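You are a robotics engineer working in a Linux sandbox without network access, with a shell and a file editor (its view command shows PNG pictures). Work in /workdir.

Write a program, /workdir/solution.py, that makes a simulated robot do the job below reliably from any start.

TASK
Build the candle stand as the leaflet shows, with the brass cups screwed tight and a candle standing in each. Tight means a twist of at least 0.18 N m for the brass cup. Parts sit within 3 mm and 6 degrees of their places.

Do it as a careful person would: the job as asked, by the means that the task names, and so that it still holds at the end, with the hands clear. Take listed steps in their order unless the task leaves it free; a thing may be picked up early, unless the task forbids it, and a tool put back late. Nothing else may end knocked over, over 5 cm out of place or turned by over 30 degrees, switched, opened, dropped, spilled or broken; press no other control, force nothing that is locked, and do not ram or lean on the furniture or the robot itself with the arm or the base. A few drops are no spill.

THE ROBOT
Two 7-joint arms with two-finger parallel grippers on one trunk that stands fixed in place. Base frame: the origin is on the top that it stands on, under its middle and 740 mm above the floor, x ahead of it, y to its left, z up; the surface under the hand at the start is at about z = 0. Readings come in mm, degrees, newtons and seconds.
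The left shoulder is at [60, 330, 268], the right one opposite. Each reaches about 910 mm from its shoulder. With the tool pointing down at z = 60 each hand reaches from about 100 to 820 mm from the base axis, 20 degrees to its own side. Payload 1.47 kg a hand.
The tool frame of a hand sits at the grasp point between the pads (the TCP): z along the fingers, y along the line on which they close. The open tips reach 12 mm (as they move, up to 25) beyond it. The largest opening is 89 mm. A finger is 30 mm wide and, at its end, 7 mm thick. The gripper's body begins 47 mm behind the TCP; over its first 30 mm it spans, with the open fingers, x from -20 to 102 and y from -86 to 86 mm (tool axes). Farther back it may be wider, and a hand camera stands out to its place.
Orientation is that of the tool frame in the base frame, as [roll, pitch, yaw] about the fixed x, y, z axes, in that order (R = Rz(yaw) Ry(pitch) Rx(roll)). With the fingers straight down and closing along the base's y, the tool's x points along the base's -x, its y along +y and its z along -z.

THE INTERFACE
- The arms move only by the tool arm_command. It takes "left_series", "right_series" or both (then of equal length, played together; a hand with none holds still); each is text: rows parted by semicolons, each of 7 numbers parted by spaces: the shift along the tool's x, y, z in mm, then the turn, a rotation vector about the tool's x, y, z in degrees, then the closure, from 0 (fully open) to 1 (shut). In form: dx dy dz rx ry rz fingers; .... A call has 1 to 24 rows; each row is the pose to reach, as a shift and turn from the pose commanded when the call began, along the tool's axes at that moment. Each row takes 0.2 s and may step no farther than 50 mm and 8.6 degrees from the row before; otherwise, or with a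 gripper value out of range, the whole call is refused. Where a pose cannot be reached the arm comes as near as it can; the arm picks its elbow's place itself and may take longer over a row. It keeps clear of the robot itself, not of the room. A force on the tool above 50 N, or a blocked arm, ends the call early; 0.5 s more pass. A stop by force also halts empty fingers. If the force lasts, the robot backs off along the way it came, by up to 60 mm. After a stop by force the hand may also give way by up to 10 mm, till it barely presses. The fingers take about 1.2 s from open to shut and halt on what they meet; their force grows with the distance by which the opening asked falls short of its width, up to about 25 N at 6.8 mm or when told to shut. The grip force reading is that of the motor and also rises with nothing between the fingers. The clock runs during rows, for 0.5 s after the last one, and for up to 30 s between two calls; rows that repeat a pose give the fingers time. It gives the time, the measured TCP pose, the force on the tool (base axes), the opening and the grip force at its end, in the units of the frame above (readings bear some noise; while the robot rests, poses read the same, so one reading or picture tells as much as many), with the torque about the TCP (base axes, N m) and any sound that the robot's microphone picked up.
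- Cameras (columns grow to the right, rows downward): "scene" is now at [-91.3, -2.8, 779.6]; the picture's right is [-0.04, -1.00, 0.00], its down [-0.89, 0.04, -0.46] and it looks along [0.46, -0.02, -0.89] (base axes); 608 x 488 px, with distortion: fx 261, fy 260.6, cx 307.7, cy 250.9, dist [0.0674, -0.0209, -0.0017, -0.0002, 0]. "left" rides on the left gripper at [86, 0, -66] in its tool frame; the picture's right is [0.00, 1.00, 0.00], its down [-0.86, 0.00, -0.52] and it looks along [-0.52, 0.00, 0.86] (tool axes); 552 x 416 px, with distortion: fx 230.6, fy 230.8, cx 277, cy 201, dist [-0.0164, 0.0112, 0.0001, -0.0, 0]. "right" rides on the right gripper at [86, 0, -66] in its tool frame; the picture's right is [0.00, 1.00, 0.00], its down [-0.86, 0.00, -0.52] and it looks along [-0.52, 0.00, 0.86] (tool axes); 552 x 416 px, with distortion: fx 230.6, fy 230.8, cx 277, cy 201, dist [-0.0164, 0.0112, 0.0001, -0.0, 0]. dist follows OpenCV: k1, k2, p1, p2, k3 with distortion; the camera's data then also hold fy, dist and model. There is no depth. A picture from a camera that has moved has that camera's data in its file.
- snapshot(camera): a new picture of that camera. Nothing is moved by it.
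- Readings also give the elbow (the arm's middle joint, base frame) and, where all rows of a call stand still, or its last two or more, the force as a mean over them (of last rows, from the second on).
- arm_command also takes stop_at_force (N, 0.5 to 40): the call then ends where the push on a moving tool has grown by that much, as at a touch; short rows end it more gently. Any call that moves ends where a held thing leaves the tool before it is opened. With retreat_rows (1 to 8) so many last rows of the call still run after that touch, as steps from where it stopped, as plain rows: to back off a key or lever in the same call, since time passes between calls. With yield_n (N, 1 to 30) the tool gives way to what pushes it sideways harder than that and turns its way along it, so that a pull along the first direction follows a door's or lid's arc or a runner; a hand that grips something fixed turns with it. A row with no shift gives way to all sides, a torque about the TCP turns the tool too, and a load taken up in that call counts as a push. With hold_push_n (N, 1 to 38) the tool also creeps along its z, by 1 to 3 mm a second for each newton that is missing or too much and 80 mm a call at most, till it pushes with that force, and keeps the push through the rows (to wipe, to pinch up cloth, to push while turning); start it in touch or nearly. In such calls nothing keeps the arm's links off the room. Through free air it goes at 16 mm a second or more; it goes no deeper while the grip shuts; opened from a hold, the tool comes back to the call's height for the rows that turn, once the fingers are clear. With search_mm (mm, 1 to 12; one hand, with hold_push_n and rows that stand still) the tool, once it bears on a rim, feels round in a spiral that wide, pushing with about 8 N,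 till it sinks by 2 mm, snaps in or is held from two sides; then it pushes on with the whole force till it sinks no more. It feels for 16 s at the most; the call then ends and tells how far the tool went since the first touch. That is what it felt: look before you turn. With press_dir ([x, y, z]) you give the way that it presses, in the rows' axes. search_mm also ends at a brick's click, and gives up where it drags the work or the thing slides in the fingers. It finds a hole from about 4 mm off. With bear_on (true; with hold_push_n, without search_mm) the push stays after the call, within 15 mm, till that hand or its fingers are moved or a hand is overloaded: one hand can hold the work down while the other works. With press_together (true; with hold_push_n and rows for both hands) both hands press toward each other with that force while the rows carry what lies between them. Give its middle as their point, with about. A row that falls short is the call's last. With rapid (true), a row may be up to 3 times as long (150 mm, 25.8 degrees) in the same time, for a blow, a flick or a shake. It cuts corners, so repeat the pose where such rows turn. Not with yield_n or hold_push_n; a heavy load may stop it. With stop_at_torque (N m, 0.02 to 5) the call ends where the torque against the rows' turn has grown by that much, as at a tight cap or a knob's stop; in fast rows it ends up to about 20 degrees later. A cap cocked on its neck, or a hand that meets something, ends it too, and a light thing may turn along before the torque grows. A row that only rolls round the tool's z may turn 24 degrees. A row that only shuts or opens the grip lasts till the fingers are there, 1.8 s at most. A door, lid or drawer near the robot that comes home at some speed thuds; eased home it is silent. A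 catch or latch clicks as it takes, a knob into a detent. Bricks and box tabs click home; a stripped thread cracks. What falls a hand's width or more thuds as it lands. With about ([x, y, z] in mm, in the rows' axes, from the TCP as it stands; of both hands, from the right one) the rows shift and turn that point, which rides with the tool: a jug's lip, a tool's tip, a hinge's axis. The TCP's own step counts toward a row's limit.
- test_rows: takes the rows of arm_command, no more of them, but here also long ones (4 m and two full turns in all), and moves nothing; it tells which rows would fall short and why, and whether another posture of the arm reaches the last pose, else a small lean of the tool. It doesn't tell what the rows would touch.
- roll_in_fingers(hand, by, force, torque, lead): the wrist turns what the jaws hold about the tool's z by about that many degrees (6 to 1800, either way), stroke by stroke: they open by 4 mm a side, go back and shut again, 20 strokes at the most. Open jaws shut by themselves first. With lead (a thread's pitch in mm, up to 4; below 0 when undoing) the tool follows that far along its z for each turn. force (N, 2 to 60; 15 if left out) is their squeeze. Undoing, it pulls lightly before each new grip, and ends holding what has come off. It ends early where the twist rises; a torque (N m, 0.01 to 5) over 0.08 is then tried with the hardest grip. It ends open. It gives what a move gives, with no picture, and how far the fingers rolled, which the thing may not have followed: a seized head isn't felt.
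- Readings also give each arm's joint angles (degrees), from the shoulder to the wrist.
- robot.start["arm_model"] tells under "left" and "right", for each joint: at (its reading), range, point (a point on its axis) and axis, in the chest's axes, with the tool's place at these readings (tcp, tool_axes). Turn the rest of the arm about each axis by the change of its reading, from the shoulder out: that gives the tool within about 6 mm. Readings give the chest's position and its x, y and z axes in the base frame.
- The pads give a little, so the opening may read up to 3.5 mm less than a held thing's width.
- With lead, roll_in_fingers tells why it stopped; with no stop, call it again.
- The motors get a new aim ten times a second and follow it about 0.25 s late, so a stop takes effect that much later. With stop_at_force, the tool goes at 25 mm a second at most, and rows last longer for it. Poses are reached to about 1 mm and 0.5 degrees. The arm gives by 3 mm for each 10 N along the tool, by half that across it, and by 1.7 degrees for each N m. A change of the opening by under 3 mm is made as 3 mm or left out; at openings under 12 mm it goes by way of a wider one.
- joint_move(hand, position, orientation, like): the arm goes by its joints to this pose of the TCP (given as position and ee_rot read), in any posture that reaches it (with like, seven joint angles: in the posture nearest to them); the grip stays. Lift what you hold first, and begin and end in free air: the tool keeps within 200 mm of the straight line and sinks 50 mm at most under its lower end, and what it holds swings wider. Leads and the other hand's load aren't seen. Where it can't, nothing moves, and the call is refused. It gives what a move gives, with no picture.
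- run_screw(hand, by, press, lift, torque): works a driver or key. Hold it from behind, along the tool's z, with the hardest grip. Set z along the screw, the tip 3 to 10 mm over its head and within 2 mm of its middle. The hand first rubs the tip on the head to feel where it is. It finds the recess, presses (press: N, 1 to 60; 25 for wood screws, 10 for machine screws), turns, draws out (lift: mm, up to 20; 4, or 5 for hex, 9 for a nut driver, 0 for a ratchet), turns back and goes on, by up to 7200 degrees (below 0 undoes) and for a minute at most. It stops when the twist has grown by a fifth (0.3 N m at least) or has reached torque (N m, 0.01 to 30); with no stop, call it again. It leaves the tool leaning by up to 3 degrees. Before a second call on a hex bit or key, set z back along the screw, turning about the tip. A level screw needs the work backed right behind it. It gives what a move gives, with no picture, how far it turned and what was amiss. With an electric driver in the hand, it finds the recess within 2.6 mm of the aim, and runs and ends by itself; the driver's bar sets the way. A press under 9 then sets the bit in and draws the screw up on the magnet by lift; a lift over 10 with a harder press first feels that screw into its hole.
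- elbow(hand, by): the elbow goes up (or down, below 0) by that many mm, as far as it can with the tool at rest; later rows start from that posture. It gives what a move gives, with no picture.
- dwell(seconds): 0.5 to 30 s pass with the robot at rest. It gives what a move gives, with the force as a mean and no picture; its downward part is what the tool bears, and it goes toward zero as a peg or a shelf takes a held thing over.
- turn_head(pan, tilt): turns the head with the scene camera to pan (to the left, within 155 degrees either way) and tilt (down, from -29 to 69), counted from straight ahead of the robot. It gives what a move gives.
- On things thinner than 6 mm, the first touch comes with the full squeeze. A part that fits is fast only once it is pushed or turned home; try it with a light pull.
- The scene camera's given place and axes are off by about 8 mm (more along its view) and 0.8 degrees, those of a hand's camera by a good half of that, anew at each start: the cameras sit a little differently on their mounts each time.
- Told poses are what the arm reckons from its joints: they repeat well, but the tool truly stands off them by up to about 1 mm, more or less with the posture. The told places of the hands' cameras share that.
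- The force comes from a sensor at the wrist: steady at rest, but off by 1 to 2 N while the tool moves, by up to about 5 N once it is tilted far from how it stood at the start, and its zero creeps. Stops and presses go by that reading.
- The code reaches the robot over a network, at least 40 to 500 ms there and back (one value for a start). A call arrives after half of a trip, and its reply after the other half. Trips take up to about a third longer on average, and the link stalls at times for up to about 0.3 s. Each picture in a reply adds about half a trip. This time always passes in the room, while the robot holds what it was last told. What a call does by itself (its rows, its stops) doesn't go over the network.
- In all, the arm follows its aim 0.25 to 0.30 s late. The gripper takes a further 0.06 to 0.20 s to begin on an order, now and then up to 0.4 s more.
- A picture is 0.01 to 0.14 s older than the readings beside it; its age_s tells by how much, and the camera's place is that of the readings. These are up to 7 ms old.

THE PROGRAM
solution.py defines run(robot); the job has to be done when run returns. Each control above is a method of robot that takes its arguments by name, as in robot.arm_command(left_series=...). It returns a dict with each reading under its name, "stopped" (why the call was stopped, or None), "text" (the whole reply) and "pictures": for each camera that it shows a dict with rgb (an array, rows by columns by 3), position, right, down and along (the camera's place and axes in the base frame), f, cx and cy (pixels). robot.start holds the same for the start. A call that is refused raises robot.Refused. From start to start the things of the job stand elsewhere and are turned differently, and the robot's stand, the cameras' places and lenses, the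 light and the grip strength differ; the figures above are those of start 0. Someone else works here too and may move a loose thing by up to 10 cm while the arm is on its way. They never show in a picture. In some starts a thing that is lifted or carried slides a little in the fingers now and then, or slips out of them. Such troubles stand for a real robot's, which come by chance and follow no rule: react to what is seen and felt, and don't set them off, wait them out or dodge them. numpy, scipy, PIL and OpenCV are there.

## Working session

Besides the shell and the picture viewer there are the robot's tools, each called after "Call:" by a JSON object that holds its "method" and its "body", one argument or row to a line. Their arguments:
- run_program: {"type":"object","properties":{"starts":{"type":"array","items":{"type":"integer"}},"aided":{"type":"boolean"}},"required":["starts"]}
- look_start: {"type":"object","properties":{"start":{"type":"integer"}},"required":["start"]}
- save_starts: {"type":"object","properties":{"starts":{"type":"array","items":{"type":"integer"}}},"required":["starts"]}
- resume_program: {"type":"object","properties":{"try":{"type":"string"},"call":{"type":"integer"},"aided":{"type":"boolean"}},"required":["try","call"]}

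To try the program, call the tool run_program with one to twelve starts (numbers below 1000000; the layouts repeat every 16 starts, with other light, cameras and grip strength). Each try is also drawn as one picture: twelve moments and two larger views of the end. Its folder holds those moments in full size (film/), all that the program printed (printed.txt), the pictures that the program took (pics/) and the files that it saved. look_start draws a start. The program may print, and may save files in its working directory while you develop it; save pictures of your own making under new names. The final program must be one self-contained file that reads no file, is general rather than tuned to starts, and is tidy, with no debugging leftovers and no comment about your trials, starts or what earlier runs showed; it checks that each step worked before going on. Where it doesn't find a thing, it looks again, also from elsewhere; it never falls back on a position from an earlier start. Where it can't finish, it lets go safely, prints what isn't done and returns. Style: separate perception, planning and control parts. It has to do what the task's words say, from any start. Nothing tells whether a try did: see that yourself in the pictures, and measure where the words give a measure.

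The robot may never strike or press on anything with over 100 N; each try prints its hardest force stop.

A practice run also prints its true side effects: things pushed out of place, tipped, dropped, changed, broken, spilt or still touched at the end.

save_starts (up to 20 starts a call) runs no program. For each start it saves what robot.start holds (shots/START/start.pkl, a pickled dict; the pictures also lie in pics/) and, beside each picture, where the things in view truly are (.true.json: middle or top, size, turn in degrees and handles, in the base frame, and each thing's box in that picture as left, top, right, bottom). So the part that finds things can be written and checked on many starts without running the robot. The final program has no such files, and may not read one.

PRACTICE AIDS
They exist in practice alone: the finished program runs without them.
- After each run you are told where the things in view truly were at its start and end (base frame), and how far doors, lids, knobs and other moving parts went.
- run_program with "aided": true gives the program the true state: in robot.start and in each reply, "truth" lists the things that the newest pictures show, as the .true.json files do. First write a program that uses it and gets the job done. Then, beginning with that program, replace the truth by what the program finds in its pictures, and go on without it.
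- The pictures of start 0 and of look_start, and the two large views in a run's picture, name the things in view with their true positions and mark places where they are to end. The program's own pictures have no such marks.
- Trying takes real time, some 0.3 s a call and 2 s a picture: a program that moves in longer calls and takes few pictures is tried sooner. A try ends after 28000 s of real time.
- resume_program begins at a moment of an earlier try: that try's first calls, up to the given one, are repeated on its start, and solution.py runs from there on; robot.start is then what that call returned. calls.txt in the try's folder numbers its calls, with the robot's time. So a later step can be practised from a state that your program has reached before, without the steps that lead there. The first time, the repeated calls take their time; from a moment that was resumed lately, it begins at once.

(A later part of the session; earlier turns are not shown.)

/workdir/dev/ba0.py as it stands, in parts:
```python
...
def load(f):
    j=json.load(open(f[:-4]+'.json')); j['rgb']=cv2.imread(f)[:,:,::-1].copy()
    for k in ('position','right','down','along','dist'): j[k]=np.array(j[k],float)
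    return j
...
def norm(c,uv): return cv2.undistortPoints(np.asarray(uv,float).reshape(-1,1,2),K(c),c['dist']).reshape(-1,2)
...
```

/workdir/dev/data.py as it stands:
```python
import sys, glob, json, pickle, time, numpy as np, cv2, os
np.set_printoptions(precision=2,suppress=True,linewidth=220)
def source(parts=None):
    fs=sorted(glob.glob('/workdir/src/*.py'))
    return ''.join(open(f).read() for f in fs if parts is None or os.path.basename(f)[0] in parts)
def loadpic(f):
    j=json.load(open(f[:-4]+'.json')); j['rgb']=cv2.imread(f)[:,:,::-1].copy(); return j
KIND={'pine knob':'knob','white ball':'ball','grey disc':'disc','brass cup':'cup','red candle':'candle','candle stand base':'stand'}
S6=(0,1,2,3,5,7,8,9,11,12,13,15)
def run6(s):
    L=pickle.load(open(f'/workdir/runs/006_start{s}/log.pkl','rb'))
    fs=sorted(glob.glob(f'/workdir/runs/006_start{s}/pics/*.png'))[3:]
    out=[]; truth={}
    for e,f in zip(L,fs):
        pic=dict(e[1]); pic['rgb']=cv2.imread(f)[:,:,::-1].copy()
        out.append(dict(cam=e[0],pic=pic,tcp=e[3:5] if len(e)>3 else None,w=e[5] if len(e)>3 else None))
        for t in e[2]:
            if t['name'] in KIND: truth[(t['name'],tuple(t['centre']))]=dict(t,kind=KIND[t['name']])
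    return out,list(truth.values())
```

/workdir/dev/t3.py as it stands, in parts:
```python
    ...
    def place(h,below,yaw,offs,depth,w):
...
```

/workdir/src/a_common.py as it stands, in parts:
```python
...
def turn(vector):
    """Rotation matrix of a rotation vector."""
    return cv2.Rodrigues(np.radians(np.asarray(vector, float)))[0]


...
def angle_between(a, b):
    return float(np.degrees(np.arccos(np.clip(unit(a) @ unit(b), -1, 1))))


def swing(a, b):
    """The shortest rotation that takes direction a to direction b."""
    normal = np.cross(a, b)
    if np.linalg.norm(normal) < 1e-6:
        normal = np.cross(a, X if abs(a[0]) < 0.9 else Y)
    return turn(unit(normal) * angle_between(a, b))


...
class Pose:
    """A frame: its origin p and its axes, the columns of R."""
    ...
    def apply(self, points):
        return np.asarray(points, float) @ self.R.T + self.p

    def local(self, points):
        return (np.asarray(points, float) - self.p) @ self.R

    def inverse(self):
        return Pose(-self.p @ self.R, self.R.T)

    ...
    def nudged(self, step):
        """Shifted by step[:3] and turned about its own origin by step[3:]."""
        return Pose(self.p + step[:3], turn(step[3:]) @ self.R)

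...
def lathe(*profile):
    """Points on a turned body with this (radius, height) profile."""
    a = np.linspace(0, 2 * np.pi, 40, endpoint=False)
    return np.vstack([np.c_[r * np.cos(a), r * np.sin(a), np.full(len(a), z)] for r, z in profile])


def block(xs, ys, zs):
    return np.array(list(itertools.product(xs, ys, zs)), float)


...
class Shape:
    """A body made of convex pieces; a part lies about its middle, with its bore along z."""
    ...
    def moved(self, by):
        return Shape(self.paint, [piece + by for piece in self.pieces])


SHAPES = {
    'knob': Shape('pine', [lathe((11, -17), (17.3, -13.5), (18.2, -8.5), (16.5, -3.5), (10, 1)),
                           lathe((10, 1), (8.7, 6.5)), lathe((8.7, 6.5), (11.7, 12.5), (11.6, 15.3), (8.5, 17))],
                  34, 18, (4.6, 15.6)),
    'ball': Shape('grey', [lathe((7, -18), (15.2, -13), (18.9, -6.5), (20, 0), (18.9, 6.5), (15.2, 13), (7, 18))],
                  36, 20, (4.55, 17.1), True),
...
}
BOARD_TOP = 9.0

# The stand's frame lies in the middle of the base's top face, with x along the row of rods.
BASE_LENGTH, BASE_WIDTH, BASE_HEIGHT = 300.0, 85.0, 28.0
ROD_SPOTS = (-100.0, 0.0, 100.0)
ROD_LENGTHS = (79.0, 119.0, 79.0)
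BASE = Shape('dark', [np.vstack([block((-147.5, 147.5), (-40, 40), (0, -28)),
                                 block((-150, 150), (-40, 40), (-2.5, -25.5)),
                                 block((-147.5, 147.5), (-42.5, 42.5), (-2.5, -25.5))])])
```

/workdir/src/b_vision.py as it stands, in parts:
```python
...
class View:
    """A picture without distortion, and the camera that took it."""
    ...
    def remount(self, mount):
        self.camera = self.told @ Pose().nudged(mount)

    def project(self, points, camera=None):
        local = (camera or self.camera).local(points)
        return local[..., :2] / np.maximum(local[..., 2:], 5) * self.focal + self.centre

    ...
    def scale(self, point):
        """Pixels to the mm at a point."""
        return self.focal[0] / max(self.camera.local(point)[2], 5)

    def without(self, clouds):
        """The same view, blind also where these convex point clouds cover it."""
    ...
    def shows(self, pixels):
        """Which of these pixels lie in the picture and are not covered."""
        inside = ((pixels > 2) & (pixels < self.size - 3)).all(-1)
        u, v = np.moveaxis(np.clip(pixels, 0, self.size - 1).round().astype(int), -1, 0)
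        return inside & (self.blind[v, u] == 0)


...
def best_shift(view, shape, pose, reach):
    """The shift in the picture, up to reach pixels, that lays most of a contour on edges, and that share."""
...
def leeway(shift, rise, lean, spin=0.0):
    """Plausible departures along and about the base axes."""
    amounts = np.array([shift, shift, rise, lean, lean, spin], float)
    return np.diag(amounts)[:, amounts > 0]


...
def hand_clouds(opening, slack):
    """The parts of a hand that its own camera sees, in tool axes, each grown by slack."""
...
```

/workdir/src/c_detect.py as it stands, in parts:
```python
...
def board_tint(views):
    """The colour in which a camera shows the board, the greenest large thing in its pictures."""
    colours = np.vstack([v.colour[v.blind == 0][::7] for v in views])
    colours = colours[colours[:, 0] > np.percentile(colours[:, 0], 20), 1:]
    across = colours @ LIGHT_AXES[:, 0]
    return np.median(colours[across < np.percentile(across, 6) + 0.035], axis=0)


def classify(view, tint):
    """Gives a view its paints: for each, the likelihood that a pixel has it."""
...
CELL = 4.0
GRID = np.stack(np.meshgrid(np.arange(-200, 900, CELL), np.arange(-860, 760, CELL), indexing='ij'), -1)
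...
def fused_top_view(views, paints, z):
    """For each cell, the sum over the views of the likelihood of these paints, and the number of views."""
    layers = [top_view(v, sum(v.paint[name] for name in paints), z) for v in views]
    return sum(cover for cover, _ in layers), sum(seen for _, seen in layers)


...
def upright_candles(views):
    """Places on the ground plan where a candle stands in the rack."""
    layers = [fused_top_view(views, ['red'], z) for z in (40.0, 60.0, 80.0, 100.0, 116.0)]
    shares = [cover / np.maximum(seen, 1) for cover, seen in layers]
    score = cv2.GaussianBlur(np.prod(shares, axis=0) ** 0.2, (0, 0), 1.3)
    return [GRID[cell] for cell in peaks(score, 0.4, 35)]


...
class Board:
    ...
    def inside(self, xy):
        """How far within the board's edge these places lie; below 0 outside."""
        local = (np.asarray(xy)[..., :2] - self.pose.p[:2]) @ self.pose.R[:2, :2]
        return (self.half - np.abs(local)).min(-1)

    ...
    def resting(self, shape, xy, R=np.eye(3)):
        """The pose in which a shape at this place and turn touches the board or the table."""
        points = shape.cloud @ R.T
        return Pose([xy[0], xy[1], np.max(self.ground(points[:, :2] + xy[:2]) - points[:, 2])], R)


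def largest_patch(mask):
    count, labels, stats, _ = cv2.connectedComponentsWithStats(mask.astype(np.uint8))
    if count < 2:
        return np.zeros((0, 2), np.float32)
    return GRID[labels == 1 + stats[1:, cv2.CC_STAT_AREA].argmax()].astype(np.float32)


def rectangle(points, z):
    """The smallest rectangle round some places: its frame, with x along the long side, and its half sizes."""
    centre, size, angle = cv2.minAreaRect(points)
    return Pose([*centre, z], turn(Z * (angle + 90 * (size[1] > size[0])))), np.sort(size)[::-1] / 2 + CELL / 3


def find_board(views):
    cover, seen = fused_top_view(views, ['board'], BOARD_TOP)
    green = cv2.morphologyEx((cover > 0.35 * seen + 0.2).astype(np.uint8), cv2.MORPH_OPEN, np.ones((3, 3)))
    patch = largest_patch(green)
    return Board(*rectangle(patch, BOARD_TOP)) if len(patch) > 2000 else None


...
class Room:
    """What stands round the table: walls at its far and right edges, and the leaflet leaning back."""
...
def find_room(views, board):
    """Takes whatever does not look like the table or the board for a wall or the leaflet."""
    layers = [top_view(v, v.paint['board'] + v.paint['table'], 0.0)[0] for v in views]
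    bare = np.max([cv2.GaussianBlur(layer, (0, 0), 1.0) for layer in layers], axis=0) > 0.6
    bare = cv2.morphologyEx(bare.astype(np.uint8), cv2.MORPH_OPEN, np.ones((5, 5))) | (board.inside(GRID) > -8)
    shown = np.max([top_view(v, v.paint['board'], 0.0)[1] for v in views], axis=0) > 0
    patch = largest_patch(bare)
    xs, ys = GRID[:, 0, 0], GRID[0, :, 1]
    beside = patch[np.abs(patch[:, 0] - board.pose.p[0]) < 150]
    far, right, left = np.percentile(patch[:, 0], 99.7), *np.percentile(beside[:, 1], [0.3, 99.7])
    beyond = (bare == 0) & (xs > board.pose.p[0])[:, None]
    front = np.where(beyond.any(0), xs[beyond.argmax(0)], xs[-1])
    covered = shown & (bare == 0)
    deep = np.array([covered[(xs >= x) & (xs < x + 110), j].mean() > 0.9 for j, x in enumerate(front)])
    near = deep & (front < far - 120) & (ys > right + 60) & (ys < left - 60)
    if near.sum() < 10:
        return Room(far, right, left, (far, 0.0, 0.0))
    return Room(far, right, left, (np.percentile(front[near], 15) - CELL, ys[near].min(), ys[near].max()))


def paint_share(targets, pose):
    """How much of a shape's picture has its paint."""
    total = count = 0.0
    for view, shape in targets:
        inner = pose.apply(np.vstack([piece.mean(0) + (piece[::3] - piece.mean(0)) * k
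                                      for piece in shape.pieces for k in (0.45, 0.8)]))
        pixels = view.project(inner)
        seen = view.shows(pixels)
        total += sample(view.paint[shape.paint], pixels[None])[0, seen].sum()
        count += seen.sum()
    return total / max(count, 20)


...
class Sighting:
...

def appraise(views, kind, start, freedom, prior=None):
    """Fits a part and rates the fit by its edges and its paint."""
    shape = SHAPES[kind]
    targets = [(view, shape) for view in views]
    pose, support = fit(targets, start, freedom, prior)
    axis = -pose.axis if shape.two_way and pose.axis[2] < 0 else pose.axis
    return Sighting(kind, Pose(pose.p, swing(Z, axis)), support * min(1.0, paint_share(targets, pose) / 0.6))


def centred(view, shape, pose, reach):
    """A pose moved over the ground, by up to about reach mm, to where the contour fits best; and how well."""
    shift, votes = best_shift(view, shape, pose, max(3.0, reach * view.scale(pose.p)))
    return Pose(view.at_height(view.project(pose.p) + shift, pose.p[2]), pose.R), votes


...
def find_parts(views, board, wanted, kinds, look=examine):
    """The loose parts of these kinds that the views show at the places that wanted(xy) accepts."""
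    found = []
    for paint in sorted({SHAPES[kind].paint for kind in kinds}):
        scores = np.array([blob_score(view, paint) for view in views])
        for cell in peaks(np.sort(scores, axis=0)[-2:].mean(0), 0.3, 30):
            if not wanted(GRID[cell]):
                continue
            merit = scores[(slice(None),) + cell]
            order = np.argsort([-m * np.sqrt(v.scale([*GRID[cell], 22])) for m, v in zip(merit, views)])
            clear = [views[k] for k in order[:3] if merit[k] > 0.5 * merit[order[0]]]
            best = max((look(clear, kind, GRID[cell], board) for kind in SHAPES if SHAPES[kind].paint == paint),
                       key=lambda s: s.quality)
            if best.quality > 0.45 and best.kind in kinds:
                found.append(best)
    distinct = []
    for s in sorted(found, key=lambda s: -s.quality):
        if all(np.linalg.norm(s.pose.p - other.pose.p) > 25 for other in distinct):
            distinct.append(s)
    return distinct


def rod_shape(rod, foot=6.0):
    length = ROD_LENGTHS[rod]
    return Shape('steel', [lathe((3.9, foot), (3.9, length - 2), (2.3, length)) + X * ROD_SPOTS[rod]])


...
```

```bash
cd /workdir; grep -rhE "fall short|Refused|reach" runs/00[2-6]*/printed.txt runs/006*/out.txt 2>/dev/null | cut -c1-420 | sort | uniq | head -14; grep -n "test_rows" -A2 dev/t[125].py | cut -c1-220; cat runs/002_start0/printed.txt | head -30 | cut -c1-300
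```

```text
Refused: it found no way there; nothing moved
['Refused', 'start']
{'stopped': None, 'text': 'right hand would fall short: row 2 (row 2: the arm is stretched; short by 325.0 mm and 0.0 degrees; no clear posture reaches the last pose from here)', 'right hand would fall short': 'row 2 (row 2: the arm is stretched; short by 325.0 mm and 0.0 degrees; no clear posture reaches the last pose from here)', 'truth': [{'name': 'candle stand base', 'centre': [306.0, 33.0, 83.0], 'size': [300.0,
dev/t1.py:10:    print(robot.test_rows(right_series='0 0 100 0 0 0 0; 0 0 900 0 0 0 0'))
['Refused', 'start']
1.533170461654663
clock: 1.7
left_position: [267.3, 672.5, 333.7]
left_ee_rot: [-179.9, 0.0, 180.0]
left_ft_force: [0.0, 0.0, 0.0]
left_torque: [0.01, -0.01, 0.0]
left_width: 88.7
left_gripper_force: 0.2
left_joint angles: [-94.8, -18.1, 30.4, 115.2, 9.2, 80.7, 112.8]
left_elbow: [89.8, 285.1, 561.1]
right_position: [430.1, 32.8, 230.4]
right_ee_rot: [180.0, 31.8, 179.8]
right_ft_force: [-0.3, -0.5, 0.3]
right_torque: [0.08, 0.02, 0.03]
right_width: 88.7
right_gripper_force: 0.0
right_joint angles: [35.0, -2.3, 16.6, 126.9, -38.0, 41.0, -102.0]
right_elbow: [82.9, -295.9, 563.2]
right joints allow a turn about the tool's z of: [270.0, -70.0]
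chest position: [-0.3, 0.1, 267.9]
chest axes: [[1.0, 0.0, 0.0], [0.0, 1.0, 0.0], [0.0, 0.0, 1.0]]
head pan, tilt: [-2.3, 62.4]
dict_keys(['stopped', 'text', 'clock', 'left_position', 'left_ee_rot', 'left_ft_force', 'left_torque', 'left_width', 'left_gripper_force', 'left_joint angles', 'left_elbow', 'right_position', 'right_ee_rot', 'right_ft_force', 'right_torque', 'right_width', 'right_gripper_force', 'right_joint angles'
1.0783271789550781 taken dict_keys(['stopped', 'text', 'taken', 'truth', 'pictures'])
 t 3.6 p [588.8, 134.3, 270.1] [-180.0, 32.0, -180.0] F [0.0, -0.2, 0.5] T [0.06, 0.06, 0.03] w 88.7 gf 0.0 stop None
 t 5.4 p [589.7, -67.2, 270.6] [179.9, 32.3, -180.0] F [-0.4, -0.3, 0.3] T [0.05, 0.02, 0.02] w 88.7 gf 0.1 stop None
 t 7.0 p [540.0, -67.5, 159.9] [-180.0, 31.9, -179.6] F [0.2, 0.1, 0.1] T [0.01, 0.06, 0.0] w 88.7 gf 0.1 stop None
 t 9.8 p [542.1, 131.9, 159.1] [179.9, 32.1, 179.6] F [-0.2, -0.1, 0.0] T [0.03, 0.01, 0.01] w 88.7 gf 0.1 stop None
{'stopped': None, 'text': 'right hand would fall short: row 2 (row 2: the arm is stretched; short by 325.0 mm and 0.0 degrees; no clear posture reaches the last pose from here)', 'right hand would fall short': 'row 2 (row 2: the arm is stretched; short by 325.0 mm and 0.0 degrees; no clear posture r
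```

```bash
cd /workdir; python3 - <<'E'
s=open('src/c_detect.py').read()
old=s[s.index("    near = deep & (front < far - 120)"):s.index("def paint_share")]
new='''    near = deep & (front < far - 120) & (ys > right + 60) & (ys < left - 60)
    closed = cv2.morphologyEx(near[None].astype(np.uint8), cv2.MORPH_CLOSE, np.ones((1, 9)))[0]
    runs = [list(run) for on, run in itertools.groupby(range(len(ys)), lambda j: closed[j]) if on]
    span = max(runs, key=len, default=[])
    if len(span) < 25:
        return Room(far, right, left, (far, 0.0, 0.0))
    return Room(far, right, left, (np.percentile(front[span], 15) - CELL, ys[span[0]], ys[span[-1]]))


'''
s=s.replace(old,new)
open('src/c_detect.py','w').write(s)
E
python3 dev/f5.py 2>&1 | grep board | cut -c1-110
```

```text
0 board [391.28  31.52] [449.64 175.45] [ 784. -592.  588.] [ 580. -184.  240.] base [-0.7   0.45 -1.36] tilt 
1 board [336. -26.] [447.33 177.33] [ 732. -640.  540.] [ 532. -232.  188.] base [ 0.95 -0.04 -0.21] tilt 5.1/
2 board [388. -74.] [447.33 173.33] [ 788. -692.  496.] [ 580. -280.  140.] base [ 0.67  1.17 -0.65] tilt 0.2/
3 board [388. -24.] [449.33 173.33] [ 784. -642.  528.] [ 580. -232.  188.] base [-0.04 -0.02 -1.18] tilt 0.1/
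5 board [388. -24.] [449.33 173.33] [ 784. -640.  536.] [ 580. -232.  192.] base [ 0.41  0.53 -1.29] tilt 0.1/
7 board [338.  74.] [447.33 175.33] [ 736. -536.  632.] [ 520. -112.  308.] base [ 1.08 -0.02 -1.3 ] tilt 0.1/
8 board [338. -74.] [447.33 175.33] [ 736. -692.  492.] [ 532. -284.  136.] base [-0.3  -0.64 -1.29] tilt 0.4/
9 board [335.78 -44.4 ] [449.81 175.84] [ 736. -640.  536.] [ 532. -236.  188.] base [-0.32 -0.25 -1.25] tilt 
11 board [390. -26.] [447.33 175.33] [ 788. -644.  536.] [ 580. -232.  188.] base [ 0.42 -0.25 -0.82] tilt 0.5
12 board [391.71  32.1 ] [450.12 175.52] [ 784. -592.  492.] [ 580. -184.  240.] base [-0.1  -0.07 -1.48] tilt
13 board [389.95 -24.72] [449.81 174.47] [ 784. -640.  532.] [ 580. -232.  192.] base [-0.33 -0.07 -1.61] tilt
15 board [388. -24.] [449.33 173.33] [ 788. -640.  532.] [ 580. -232.  192.] base [ 1.01  0.37 -1.42] tilt 0.1
```

```bash
cd /workdir; python3 - <<'E'
s=open('src/c_detect.py').read()
old=s[s.index("def appraise("):s.index("def centred(")]
new='''def rated_fit(targets, start, freedom, prior=None):
    """Fits a body and rates the fit by its edges and its paint."""
    pose, support = fit(targets, start, freedom, prior)
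    return pose, support * min(1.0, paint_share(targets, pose) / 0.6)


def appraise(views, kind, start, freedom, prior=None):
    shape = SHAPES[kind]
    pose, quality = rated_fit([(view, shape) for view in views], start, freedom, prior)
    axis = -pose.axis if shape.two_way and pose.axis[2] < 0 else pose.axis
    return Sighting(kind, Pose(pose.p, swing(Z, axis)), quality)


def distinct(sightings):
    """The best of each group of sightings that share a place."""
    kept = []
    for s in sorted(sightings, key=lambda s: -s.quality):
        if all(np.linalg.norm(s.pose.p - other.pose.p) > 25 for other in kept):
            kept.append(s)
    return kept


'''
s=s.replace(old,new)
old=s[s.index("    distinct = []\n"):s.index("def rod_shape")]
new='''    return distinct(found)


def examine_candle(views, near):
    """A candle that stands in the rack at about this pose; the rack hides its foot."""
    rack = block((-30, 30), (-30, 30), (BOARD_TOP, RACK_TOP + 4)) + near.p * (1, 1, 0)
    return appraise([view.without([rack]) for view in views], 'candle', near, leeway(5, 0.3, 0))


def standing_candles(views):
    height = RACK_TOP - RACK_DEPTH + SHAPES['candle'].height / 2
    return [examine_candle(views, Pose([*xy, height])) for xy in upright_candles(views)]


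def lying_candles(views, board):
    shape = SHAPES['candle']
    cover, seen = fused_top_view(views, ['red'], BOARD_TOP + shape.radius)
    count, labels = cv2.connectedComponents((cover > 0.4 * seen + 0.1).astype(np.uint8))
    found = []
    for patch in (GRID[labels == k].astype(np.float32) for k in range(1, count)):
        if len(patch) > 60:
            frame, _ = rectangle(patch, 0.0)
            starts = [board.resting(shape, frame.p, swing(Z, end * frame.R[:, 0])) for end in (1, -1)]
            fits = [appraise(views, 'candle', start, leeway(10, 2, 5, 10)) for start in starts]
            found.append(max(fits, key=lambda s: s.quality))
    return [s for s in found if s.quality > 0.45]


def find_held(view, tool, kind, expected):
    """How a part lies in the fingers, given how it should lie (both in tool axes); and how well that fits."""
    shape, (x, y, z), still = SHAPES[kind], tool.R.T, np.zeros(3)
    targets, start = [(view, shape)], tool @ expected

    def freedom(across, along, lean):
        return np.array([[*x * across, *still], [*z * along, *still], [*y * 0.3, *still],
                         [*still, *y * lean], [*still, *x * 0.5]]).T

    pose, quality = rated_fit(targets, start, freedom(2, 0.15, 3))
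    if quality < 0.8 or np.linalg.norm(pose.p - start.p) > 2.5:
        guesses = []
        for lean in (0, -12, 12, -25, 25, -45, 45):
            guess = Pose(start.p, turn(y * lean) @ start.R)
            shift, votes = best_shift(view, shape, guess, 14 * view.scale(guess.p))
            ray = view.ray(view.project(guess.p) + shift)
            for keep in (x, z):
                depth = (guess.p - view.camera.p) @ keep / (ray @ keep)
                guesses.append((votes, Pose(view.camera.p + ray * depth, guess.R)))
        guesses = [guess for _, guess in sorted(guesses, key=lambda g: -g[0])[:4]] + [pose]
        slid = max((rated_fit(targets, guess, freedom(5, 5, 10), start) for guess in guesses), key=lambda f: f[1])
        if slid[1] > quality + 0.02:
            pose, quality = slid
    return tool.inverse() @ pose, quality


'''
s=s.replace(old,new)
s=s[:s.index("def rod_shape")]+'''def rod_shape(rod, foot):
    length = ROD_LENGTHS[rod]
    return Shape('steel', [lathe((3.9, foot), (3.9, length - 2), (2.3, length)) + X * ROD_SPOTS[rod]])


def base_target(view, pose):
    """The base's outline, less its glossy sides where they mirror the board toward this camera."""
    eye, half = pose.local(view.camera.p), np.array([BASE_LENGTH, BASE_WIDTH]) / 2
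    mirrors = []
    for k in (0, 1):
        if -5 < abs(eye[k]) - half[k] < 0.55 * eye[2]:
            spans = [(-half[0], half[0]), (-half[1], half[1])]
            spans[k] = np.sign(eye[k]) * (half[k] + np.array([-4, 4]))
            mirrors.append(pose.apply(block(*spans, (0, -BASE_HEIGHT))))
    return view.without(mirrors), BASE


def rough_base(views):
    """The frame of the stand, roughly, from the dark patch that its base makes."""
    height = BOARD_TOP + BASE_HEIGHT
    cover, seen = fused_top_view(views, ['dark'], height)
    dark = cv2.morphologyEx((cover > 0.45 * seen + 0.1).astype(np.uint8), cv2.MORPH_OPEN, np.ones((3, 3)))
    patch = largest_patch(cv2.morphologyEx(dark, cv2.MORPH_CLOSE, np.ones((9, 9))))
    if len(patch) < 500:
        return None
    return fit([(view, BASE) for view in views], rectangle(patch, height)[0], leeway(20, 2, 0.5, 8),
               reaches=(12, 9, 6, 4))[0]
'''
open('src/c_detect.py','w').write(s)

s=open('src/a_common.py').read()
s=s.replace("BOARD_TOP = 9.0\n","BEADS = ('knob', 'ball', 'disc')\nBOARD_TOP = 9.0\nRACK_TOP, RACK_DEPTH = 29.0, 16.0\nCUP_DEPTH = 20.0\nTHREAD_PITCH = 1.25\n")
s+='''

@dataclass(frozen=True)
class Seat:
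    """A part's place on the stand: its rod, and how high its lower end stands over the base."""
    kind: str
    rod: int
    foot: float

    @property
    def head(self):
        return self.foot + SHAPES[self.kind].height

    @property
    def middle(self):
        return np.array([ROD_SPOTS[self.rod], 0.0, (self.foot + self.head) / 2])

    @property
    def entry(self):
        """How far above this place the part first meets its rod, or a candle its cup."""
        return CUP_DEPTH if self.kind == 'candle' else ROD_LENGTHS[self.rod] - self.foot

    def __str__(self):
        return f"{self.kind} on the {'middle' if self.rod == 1 else 'outer'} rod"


def leaflet_seats():
    """The places of all parts, in the leaflet's order; within a step the outer rods come first."""
    steps = [('knob', 0), ('knob', 2), ('knob', 1), ('ball', 0), ('ball', 2), ('disc', 1), ('ball', 1), ('disc', 1),
             ('cup', 0), ('cup', 2), ('cup', 1), ('candle', 0), ('candle', 2), ('candle', 1)]
    seats, tops = [], [0.0, 0.0, 0.0]
    for kind, rod in steps:
        seats.append(Seat(kind, rod, tops[rod] - CUP_DEPTH * (kind == 'candle')))
        tops[rod] = seats[-1].head
    return seats
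'''
open('src/a_common.py','w').write(s)
E
cat > src/d_world.py <<'E'


@dataclass
class Shot:
    """A picture from a hand's camera, with that hand's pose and opening."""
    picture: dict
    tool: Pose
    opening: float


class Camera:
    """A hand's camera: how it sits off its told place, and how it shows colours."""

    def __init__(self):
        self.mount, self.tint, self.slack = np.zeros(6), None, 6.0

    def develop(self, shot):
        hand = [shot.tool.apply(cloud) for cloud in hand_clouds(shot.opening, self.slack)]
        view = View(shot.picture, self.mount).without(hand + ROBOT_CLOUDS)
        if self.tint is not None:
            classify(view, self.tint)
        return view

    def balance(self, shots):
        self.tint = board_tint([self.develop(shot) for shot in shots])

    def calibrate(self, shots, board):
        """Finds the mount with which upright parts, seen from several sides, keep their places."""
        views = [self.develop(shot) for shot in shots]

        def level(xy):
            return board.inside(xy) > -250 and abs(board.inside(xy)) > 25

        marks = distinct([s for view in views for s in find_parts([view], board, level, SMALL_KINDS, examine_upright)
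                          if s.quality > 0.7])
        guess = np.array([board.resting(SHAPES[mark.kind], mark.pose.p).p for mark in marks])
        places = guess
        for reach in (12, 0):
            sights = [(view, k, pixel) for view in views for k, mark in enumerate(marks)
                      for pixel in centre_pixel(view, SHAPES[mark.kind], Pose(places[k]), reach)]
            if len(sights) < len(marks) + 4:
                return False
            self.mount, places = adjust_mount(sights, guess)
            for view in views:
                view.remount(self.mount)
        self.slack = 1.5
        return True


SMALL_KINDS = BEADS + ('cup',)


def centre_pixel(view, shape, pose, reach):
    """Where a view shows the middle of an upright part near this pose: one pixel, or none."""
    whole = view.camera.local(pose.p)[2] > 50 and view.shows(view.project(pose.apply(shape.cloud))).all()
    if not whole or view.ray(view.project(pose.p))[2] > -0.55:
        return []
    pose, support = fit([(view, shape)], centred(view, shape, pose, reach)[0] if reach else pose, leeway(10, 0, 0))
    return [view.project(pose.p)] if support > 0.6 else []


def adjust_mount(sights, guess):
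    """The mount and the places that best explain some sights, each a view, a place's index and a pixel."""
    def misses(values):
        mount, places = Pose().nudged(values[:6]), values[6:].reshape(-1, 3)
        pixels = [(view.project(places[k], view.told @ mount) - pixel) / 0.3 for view, k, pixel in sights]
        return np.concatenate(pixels + [values[:3] / 5, values[3:6], ((places - guess) / (50, 50, 0.3)).ravel()])

    rough = least_squares(misses, np.r_[np.zeros(6), guess.ravel()], loss='soft_l1')
    values = least_squares(misses, rough.x, loss='cauchy', f_scale=1.5).x
    return values[:6], values[6:].reshape(-1, 3)


def clouds_of(kind, pose):
    return [pose.apply(piece) for piece in SHAPES[kind].pieces]


class World:
    """What is known of the table: the room, the stand with what is seated on it, and the loose parts."""

    def __init__(self):
        self.board = self.room = self.stand = self.rack = None
        self.seats = leaflet_seats()
        self.seated = []
        self.loose = []

    def needed(self, kind):
        return sum(seat.kind == kind for seat in self.seats if seat not in self.seated)

    def seat_pose(self, seat):
        return self.stand @ Pose(seat.middle)

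    def topmost(self, rod):
        return max((seat for seat in self.seated if seat.rod == rod), key=lambda seat: seat.foot, default=None)

    def seated_clouds(self, stand, but=None):
        return [cloud for seat in self.seated if seat != but for cloud in clouds_of(seat.kind, stand @ Pose(seat.middle))]

    def rod_shapes(self, rod):
        """What shows best of a rod, in the stand's frame: its topmost part and its bare end."""
        top = self.topmost(rod)
        shapes = [SHAPES[top.kind].moved(top.middle)] if top else []
        foot = (top.head if top else 0) + 3
        return shapes + ([rod_shape(rod, foot)] if foot < ROD_LENGTHS[rod] - 12 else [])

    def stand_targets(self, views, pose):
        covered = self.seated_clouds(pose)
        return ([base_target(view.without(covered), pose) for view in views] +
                [(view, shape) for view in views for rod in range(3) for shape in self.rod_shapes(rod)])

    def find_stand(self, views):
        """Looks for the stand anywhere; tells whether it was found."""
        starts = [pose for pose in (rough_base(views), self.stand) if pose]
        fits = [fit(self.stand_targets(views, pose), pose, leeway(20, 5, 5, 8), reaches=(6, 5, 4, 3, 3, 2, 2, 1.5, 1.5))
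                for pose in starts]
        pose, support = max(fits, key=lambda f: f[1], default=(None, 0.0))
        log('find_stand', [round(f[1], 2) for f in fits], pose and pose.p, pose and round(pose.tilt, 1))  #DEV
        if support < 0.5:
            return False
        if pose.R[:, 0] @ (self.stand.R[:, 0] if self.stand else Y) < 0:
            pose = pose @ Pose(R=turn(Z * 180))
        if pose.tilt < 1.2:
            ground = BOARD_TOP if pose.p[2] - BASE_HEIGHT > BOARD_TOP / 2 - 1 else 0.0
            pose = Pose([*pose.p[:2], ground + BASE_HEIGHT], swing(pose.axis, Z) @ pose.R)
        self.stand = pose
        return True

    def track_stand(self, views, rod):
        """Refits the stand near where it was, best at this rod; tells whether the views bear that out."""
        pose, support = fit(self.stand_targets(views, self.stand), self.stand, leeway(3, 0, 0, 1.5),
                            reaches=(6, 4, 3, 2, 1.5, 1.5))
        targets = [(view, shape) for view in views for shape in self.rod_shapes(rod)]
        there, rod_support = fit(targets, pose, leeway(0.3, 0, 0), reaches=(2, 1.5, 1.5))
        log('track', pose.p - self.stand.p, there.p - pose.p, 'sup %.2f %.2f' % (support, rod_support), 'rod', there.apply(X * ROD_SPOTS[rod]))  #DEV
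        if min(support, rod_support) < 0.45:
            return False
        self.stand = there
        return True

    def seat_rating(self, view, seat):
        """How well a view shows a part at this seat, and how far above the seat that part lies."""
        above = [cloud for other in self.seated if other.rod == seat.rod and other.foot > seat.foot
                 for cloud in clouds_of(other.kind, self.seat_pose(other))]
        home = self.seat_pose(seat)
        pose, quality = rated_fit([(view.without(above), SHAPES[seat.kind].moved(np.zeros(3)))], home, leeway(0.15, 3, 0))
        return quality, float((pose.p - home.p) @ home.axis)

    def open_ground(self, xy):
        """Whether a loose part can lie at this place."""
        room, (x, y) = self.room, xy[:2]
        on_leaflet = x > room.leaflet[0] and room.leaflet[1] < y < room.leaflet[2]
        on_stand = (np.abs(self.stand.local([x, y, self.stand.p[2]])[:2]) < (BASE_LENGTH / 2, BASE_WIDTH / 2)).all()
        return -90 < x < room.far and room.right < y < room.left and not on_leaflet and not on_stand

    def clear_of_stand(self, view, point=None):
        """A view that is blind to the stacks on the stand, or only to those that stand in front of a point."""
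        clouds = self.seated_clouds(self.stand)
        if point is not None:
            clouds = [c for c in clouds if np.linalg.norm(c.mean(0) - view.camera.p) < np.linalg.norm(point - view.camera.p)]
        return view.without(clouds)

    def find_loose(self, views):
        """Lists the loose parts anew, from views of the whole table."""
        views = [self.clear_of_stand(view) for view in views]
        standing = [s for s in standing_candles(views) if self.open_ground(s.pose.p)]
        if len(standing) > 1 and (self.rack is None or len(standing) == 3):
            self.rack = rectangle(np.float32([s.pose.p[:2] for s in standing]), RACK_TOP)[0]
        views = [view.without([c for s in standing for c in clouds_of('candle', s.pose)]) for view in views]
        found = standing + lying_candles(views, self.board) + find_parts(views, self.board, self.open_ground, SMALL_KINDS)
        self.loose = []
        for kind in SHAPES:
            ranked = distinct([s for s in found if s.kind == kind])
            self.loose += [s for k, s in enumerate(ranked) if k < self.needed(kind) or s.quality > 0.72]

    def missing(self):
        return [kind for kind in SHAPES if sum(s.kind == kind for s in self.loose) < self.needed(kind)]

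    def refit(self, view, part):
        """Fits a loose part to a close view; tells whether it still lies as it was thought to."""
        view = self.clear_of_stand(view, part.pose.p)
        if part.kind == 'candle' and part.pose.tilt < 30:
            seen = examine_candle([view], part.pose)
        else:
            lean = 8 if part.pose.tilt > 0 or part.kind == 'ball' else 0
            seen = appraise([view], part.kind, part.pose, leeway(5, 0.15, lean))
        axis = seen.pose.axis * (-1 if seen.pose.axis @ part.pose.axis < 0 else 1)
        log('refit', part.kind, seen.pose.p, seen.pose.p - part.pose.p, 'tilt %.0f/%.0f q %.2f' % (part.pose.tilt, seen.pose.tilt, seen.quality))  #DEV
        if seen.quality < 0.55 or np.linalg.norm(seen.pose.p - part.pose.p) > 6 or angle_between(axis, part.pose.axis) > 15:
            return False
        if part.pose.tilt == 0 and seen.pose.tilt < 7:
            axis = Z
        part.pose = Pose(seen.pose.p, swing(part.pose.axis, axis) @ part.pose.R)
        return True

    def notice(self, view):
        """Adds the parts that a view shows where none was known."""
        def unknown(xy):
            near = np.linalg.norm(xy - view.camera.p[:2]) < 1.3 * view.camera.p[2]
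            return near and self.open_ground(xy) and all(np.linalg.norm(xy - s.pose.p[:2]) > 14 for s in self.loose)

        tall = [c for s in self.loose if s.kind == 'candle' for c in clouds_of(s.kind, s.pose)]
        for seen in find_parts([self.clear_of_stand(view).without(tall)], self.board, unknown, SMALL_KINDS):
            whole = view.shows(view.project(seen.pose.apply(SHAPES[seen.kind].cloud))).mean() > 0.8
            if seen.quality > 0.65 and whole and unknown(seen.pose.p[:2]):
                log('noticed', seen.kind, seen.pose.p, 'tilt %.0f q %.2f' % (seen.pose.tilt, seen.quality))  #DEV
                self.loose = [s for s in self.loose if np.linalg.norm(s.pose.p - seen.pose.p) > 28] + [seen]
E
cat > dev/g1.py <<'E'
import sys; sys.path.insert(0,'/workdir/dev')
from data import *
def log(*a): pass
exec(source('abcd'))
def shots6(s,pick):
    E,T=run6(s); out={}
    for h in ('right','left'):
        es=[e for e in E if e['cam']==h and e['tcp']]
        out[h]=[Shot(e['pic'],Pose(e['tcp'][0],Rotation.from_euler('xyz',e['tcp'][1],degrees=True).as_matrix()),e['w']) for e in es]
        if pick is None: print([ (x.tool.p.round().tolist(),round(x.tool.tilt)) for x in out[h]])
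        else: out[h]=[out[h][k] for k in pick]
    return out,T
def world6(s,pick):
    S,T=shots6(s,pick); cams={h:Camera() for h in S}; w=World()
    for h in S: cams[h].balance(S[h])
    w.board=find_board([cams[h].develop(x) for h in S for x in S[h]])
    ok=[cams[h].calibrate(S[h],w.board) for h in S]
    V=[cams[h].develop(x) for h in S for x in S[h]]
    w.board=find_board(V); w.room=find_room(V,w.board); w.find_stand(V); w.find_loose(V)
    return w,cams,T,ok
if __name__=='__main__':
    HE=pickle.load(open('dev/he.pkl','rb')); shots6(0,None)
    pick=eval(sys.argv[1])
    for s in S6:
        t0=time.time(); w,cams,T,ok=world6(s,pick); st=[t for t in T if t['kind']=='stand'][0]
        out=[]; F=list(w.loose)
        for t in T:
            if t['kind']=='stand': continue
            m=[f for f in F if f.kind==t['kind'] and np.linalg.norm(f.pose.p-t['centre'])<12]
            if not m: out.append(f"MISSED {t['kind']}{t['centre']}"); continue
            f=m[0]; F.remove(f); e=np.linalg.norm(f.pose.p-t['centre'])
            if e>2.2 or abs(t['tilt']-f.pose.tilt)>5 or f.quality<0.7: out.append(f"{t['kind']} T{t['tilt']}/{f.pose.tilt:.0f} e{e:.1f} q{f.quality:.2f}")
        print(s,ok,[ '%.1f/%.2f'%(np.abs(cams[h].mount-HE[s,h])[:3].max(),np.abs(cams[h].mount-HE[s,h])[3:].max()) for h in cams],(w.stand.apply([0,0,45.5])-st['centre']).round(1),np.round([w.room.far,w.room.right,*w.room.leaflet]),' | '.join(out),*[f'FALSE {f.kind}{f.pose.p.round().astype(int)}q{f.quality:.2f}' for f in F],'%.0fs'%(time.time()-t0))
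E
python3 dev/g1.py "[0,1,2,3,4,5]"
```

```text
[([469.0, -331.0, 320.0], 180), ([470.0, -72.0, 320.0], 180), ([330.0, -109.0, 290.0], 168), ([400.0, -230.0, 300.0], 180), ([400.0, -230.0, 260.0], 180), ([400.0, -230.0, 260.0], 180), ([430.0, -199.0, 200.0], 160), ([430.0, -199.0, 230.0], 155)]
[([471.0, 330.0, 321.0], 180), ([470.0, 71.0, 320.0], 180), ([330.0, 110.0, 290.0], 168), ([400.0, 230.0, 300.0], 180), ([400.0, 230.0, 260.0], 180), ([400.0, 230.0, 260.0], 180), ([430.0, 200.0, 200.0], 160), ([430.0, 200.0, 230.0], 155)]
0 [True, True] ['0.5/0.08', '0.3/0.05'] [-0.6  0.7 -0.5] [ 784. -592.  580. -184.  240.]  10s
1 [True, True] ['0.1/0.01', '0.9/0.11'] [ 1.2 -0.2 -0.2] [ 732. -640.  528. -232.  188.]  10s
2 [True, True] ['0.3/0.03', '0.5/0.08'] [ 0.8  1.  -0.5] [ 788. -691.  580. -280.  140.]  10s
3 [True, True] ['0.8/0.08', '0.3/0.05'] [ 0.  -0.1 -0.5] [ 784. -640.  580. -232.  192.]  10s
5 [True, True] ['1.9/0.24', '0.7/0.10'] [ 0.6  0.7 -0.5] [ 784. -640.  580. -232.  192.] knob T39/46 e1.2 q0.80 | candle T0/0 e1.4 q0.69 | candle T0/0 e1.2 q0.70 | candle T0/0 e1.0 q0.67 8s
7 [True, True] ['0.5/0.07', '0.5/0.08'] [ 1.1  0.1 -0.5] [ 736. -536.  520. -116.  308.]  10s
8 [True, True] ['0.7/0.14', '0.5/0.07'] [-0.1 -1.3 -0.5] [ 732. -688.  532. -284.  140.] MISSED disc[173.0, 268.0, 19.0] | candle T0/0 e0.9 q0.63 FALSE disc[ -98 -305   16]q0.85 8s
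9 [True, True] ['0.3/0.05', '0.5/0.10'] [ 0.2 -0.6 -0.5] [ 732. -640.  532. -236.  188.]  9s
11 [True, True] ['1.0/0.15', '0.3/0.04'] [ 0.6 -0.  -0.5] [ 788. -644.  580. -232.  188.] cup T0/0 e2.2 q0.84 | ball T100/82 e1.0 q0.93 9s
12 [True, True] ['0.5/0.04', '0.4/0.04'] [ 0.1  0.1 -0.5] [ 784. -588.  580. -184.  240.]  8s
13 [True, True] ['0.5/0.07', '0.4/0.07'] [ 0.3 -0.3 -0.5] [ 784. -640.  580. -232.  192.] disc T0/0 e3.1 q0.82 8s
15 [True, True] ['0.7/0.04', '0.5/0.05'] [ 1.   0.4 -0.5] [ 788. -640.  580. -232.  192.]  9s
```

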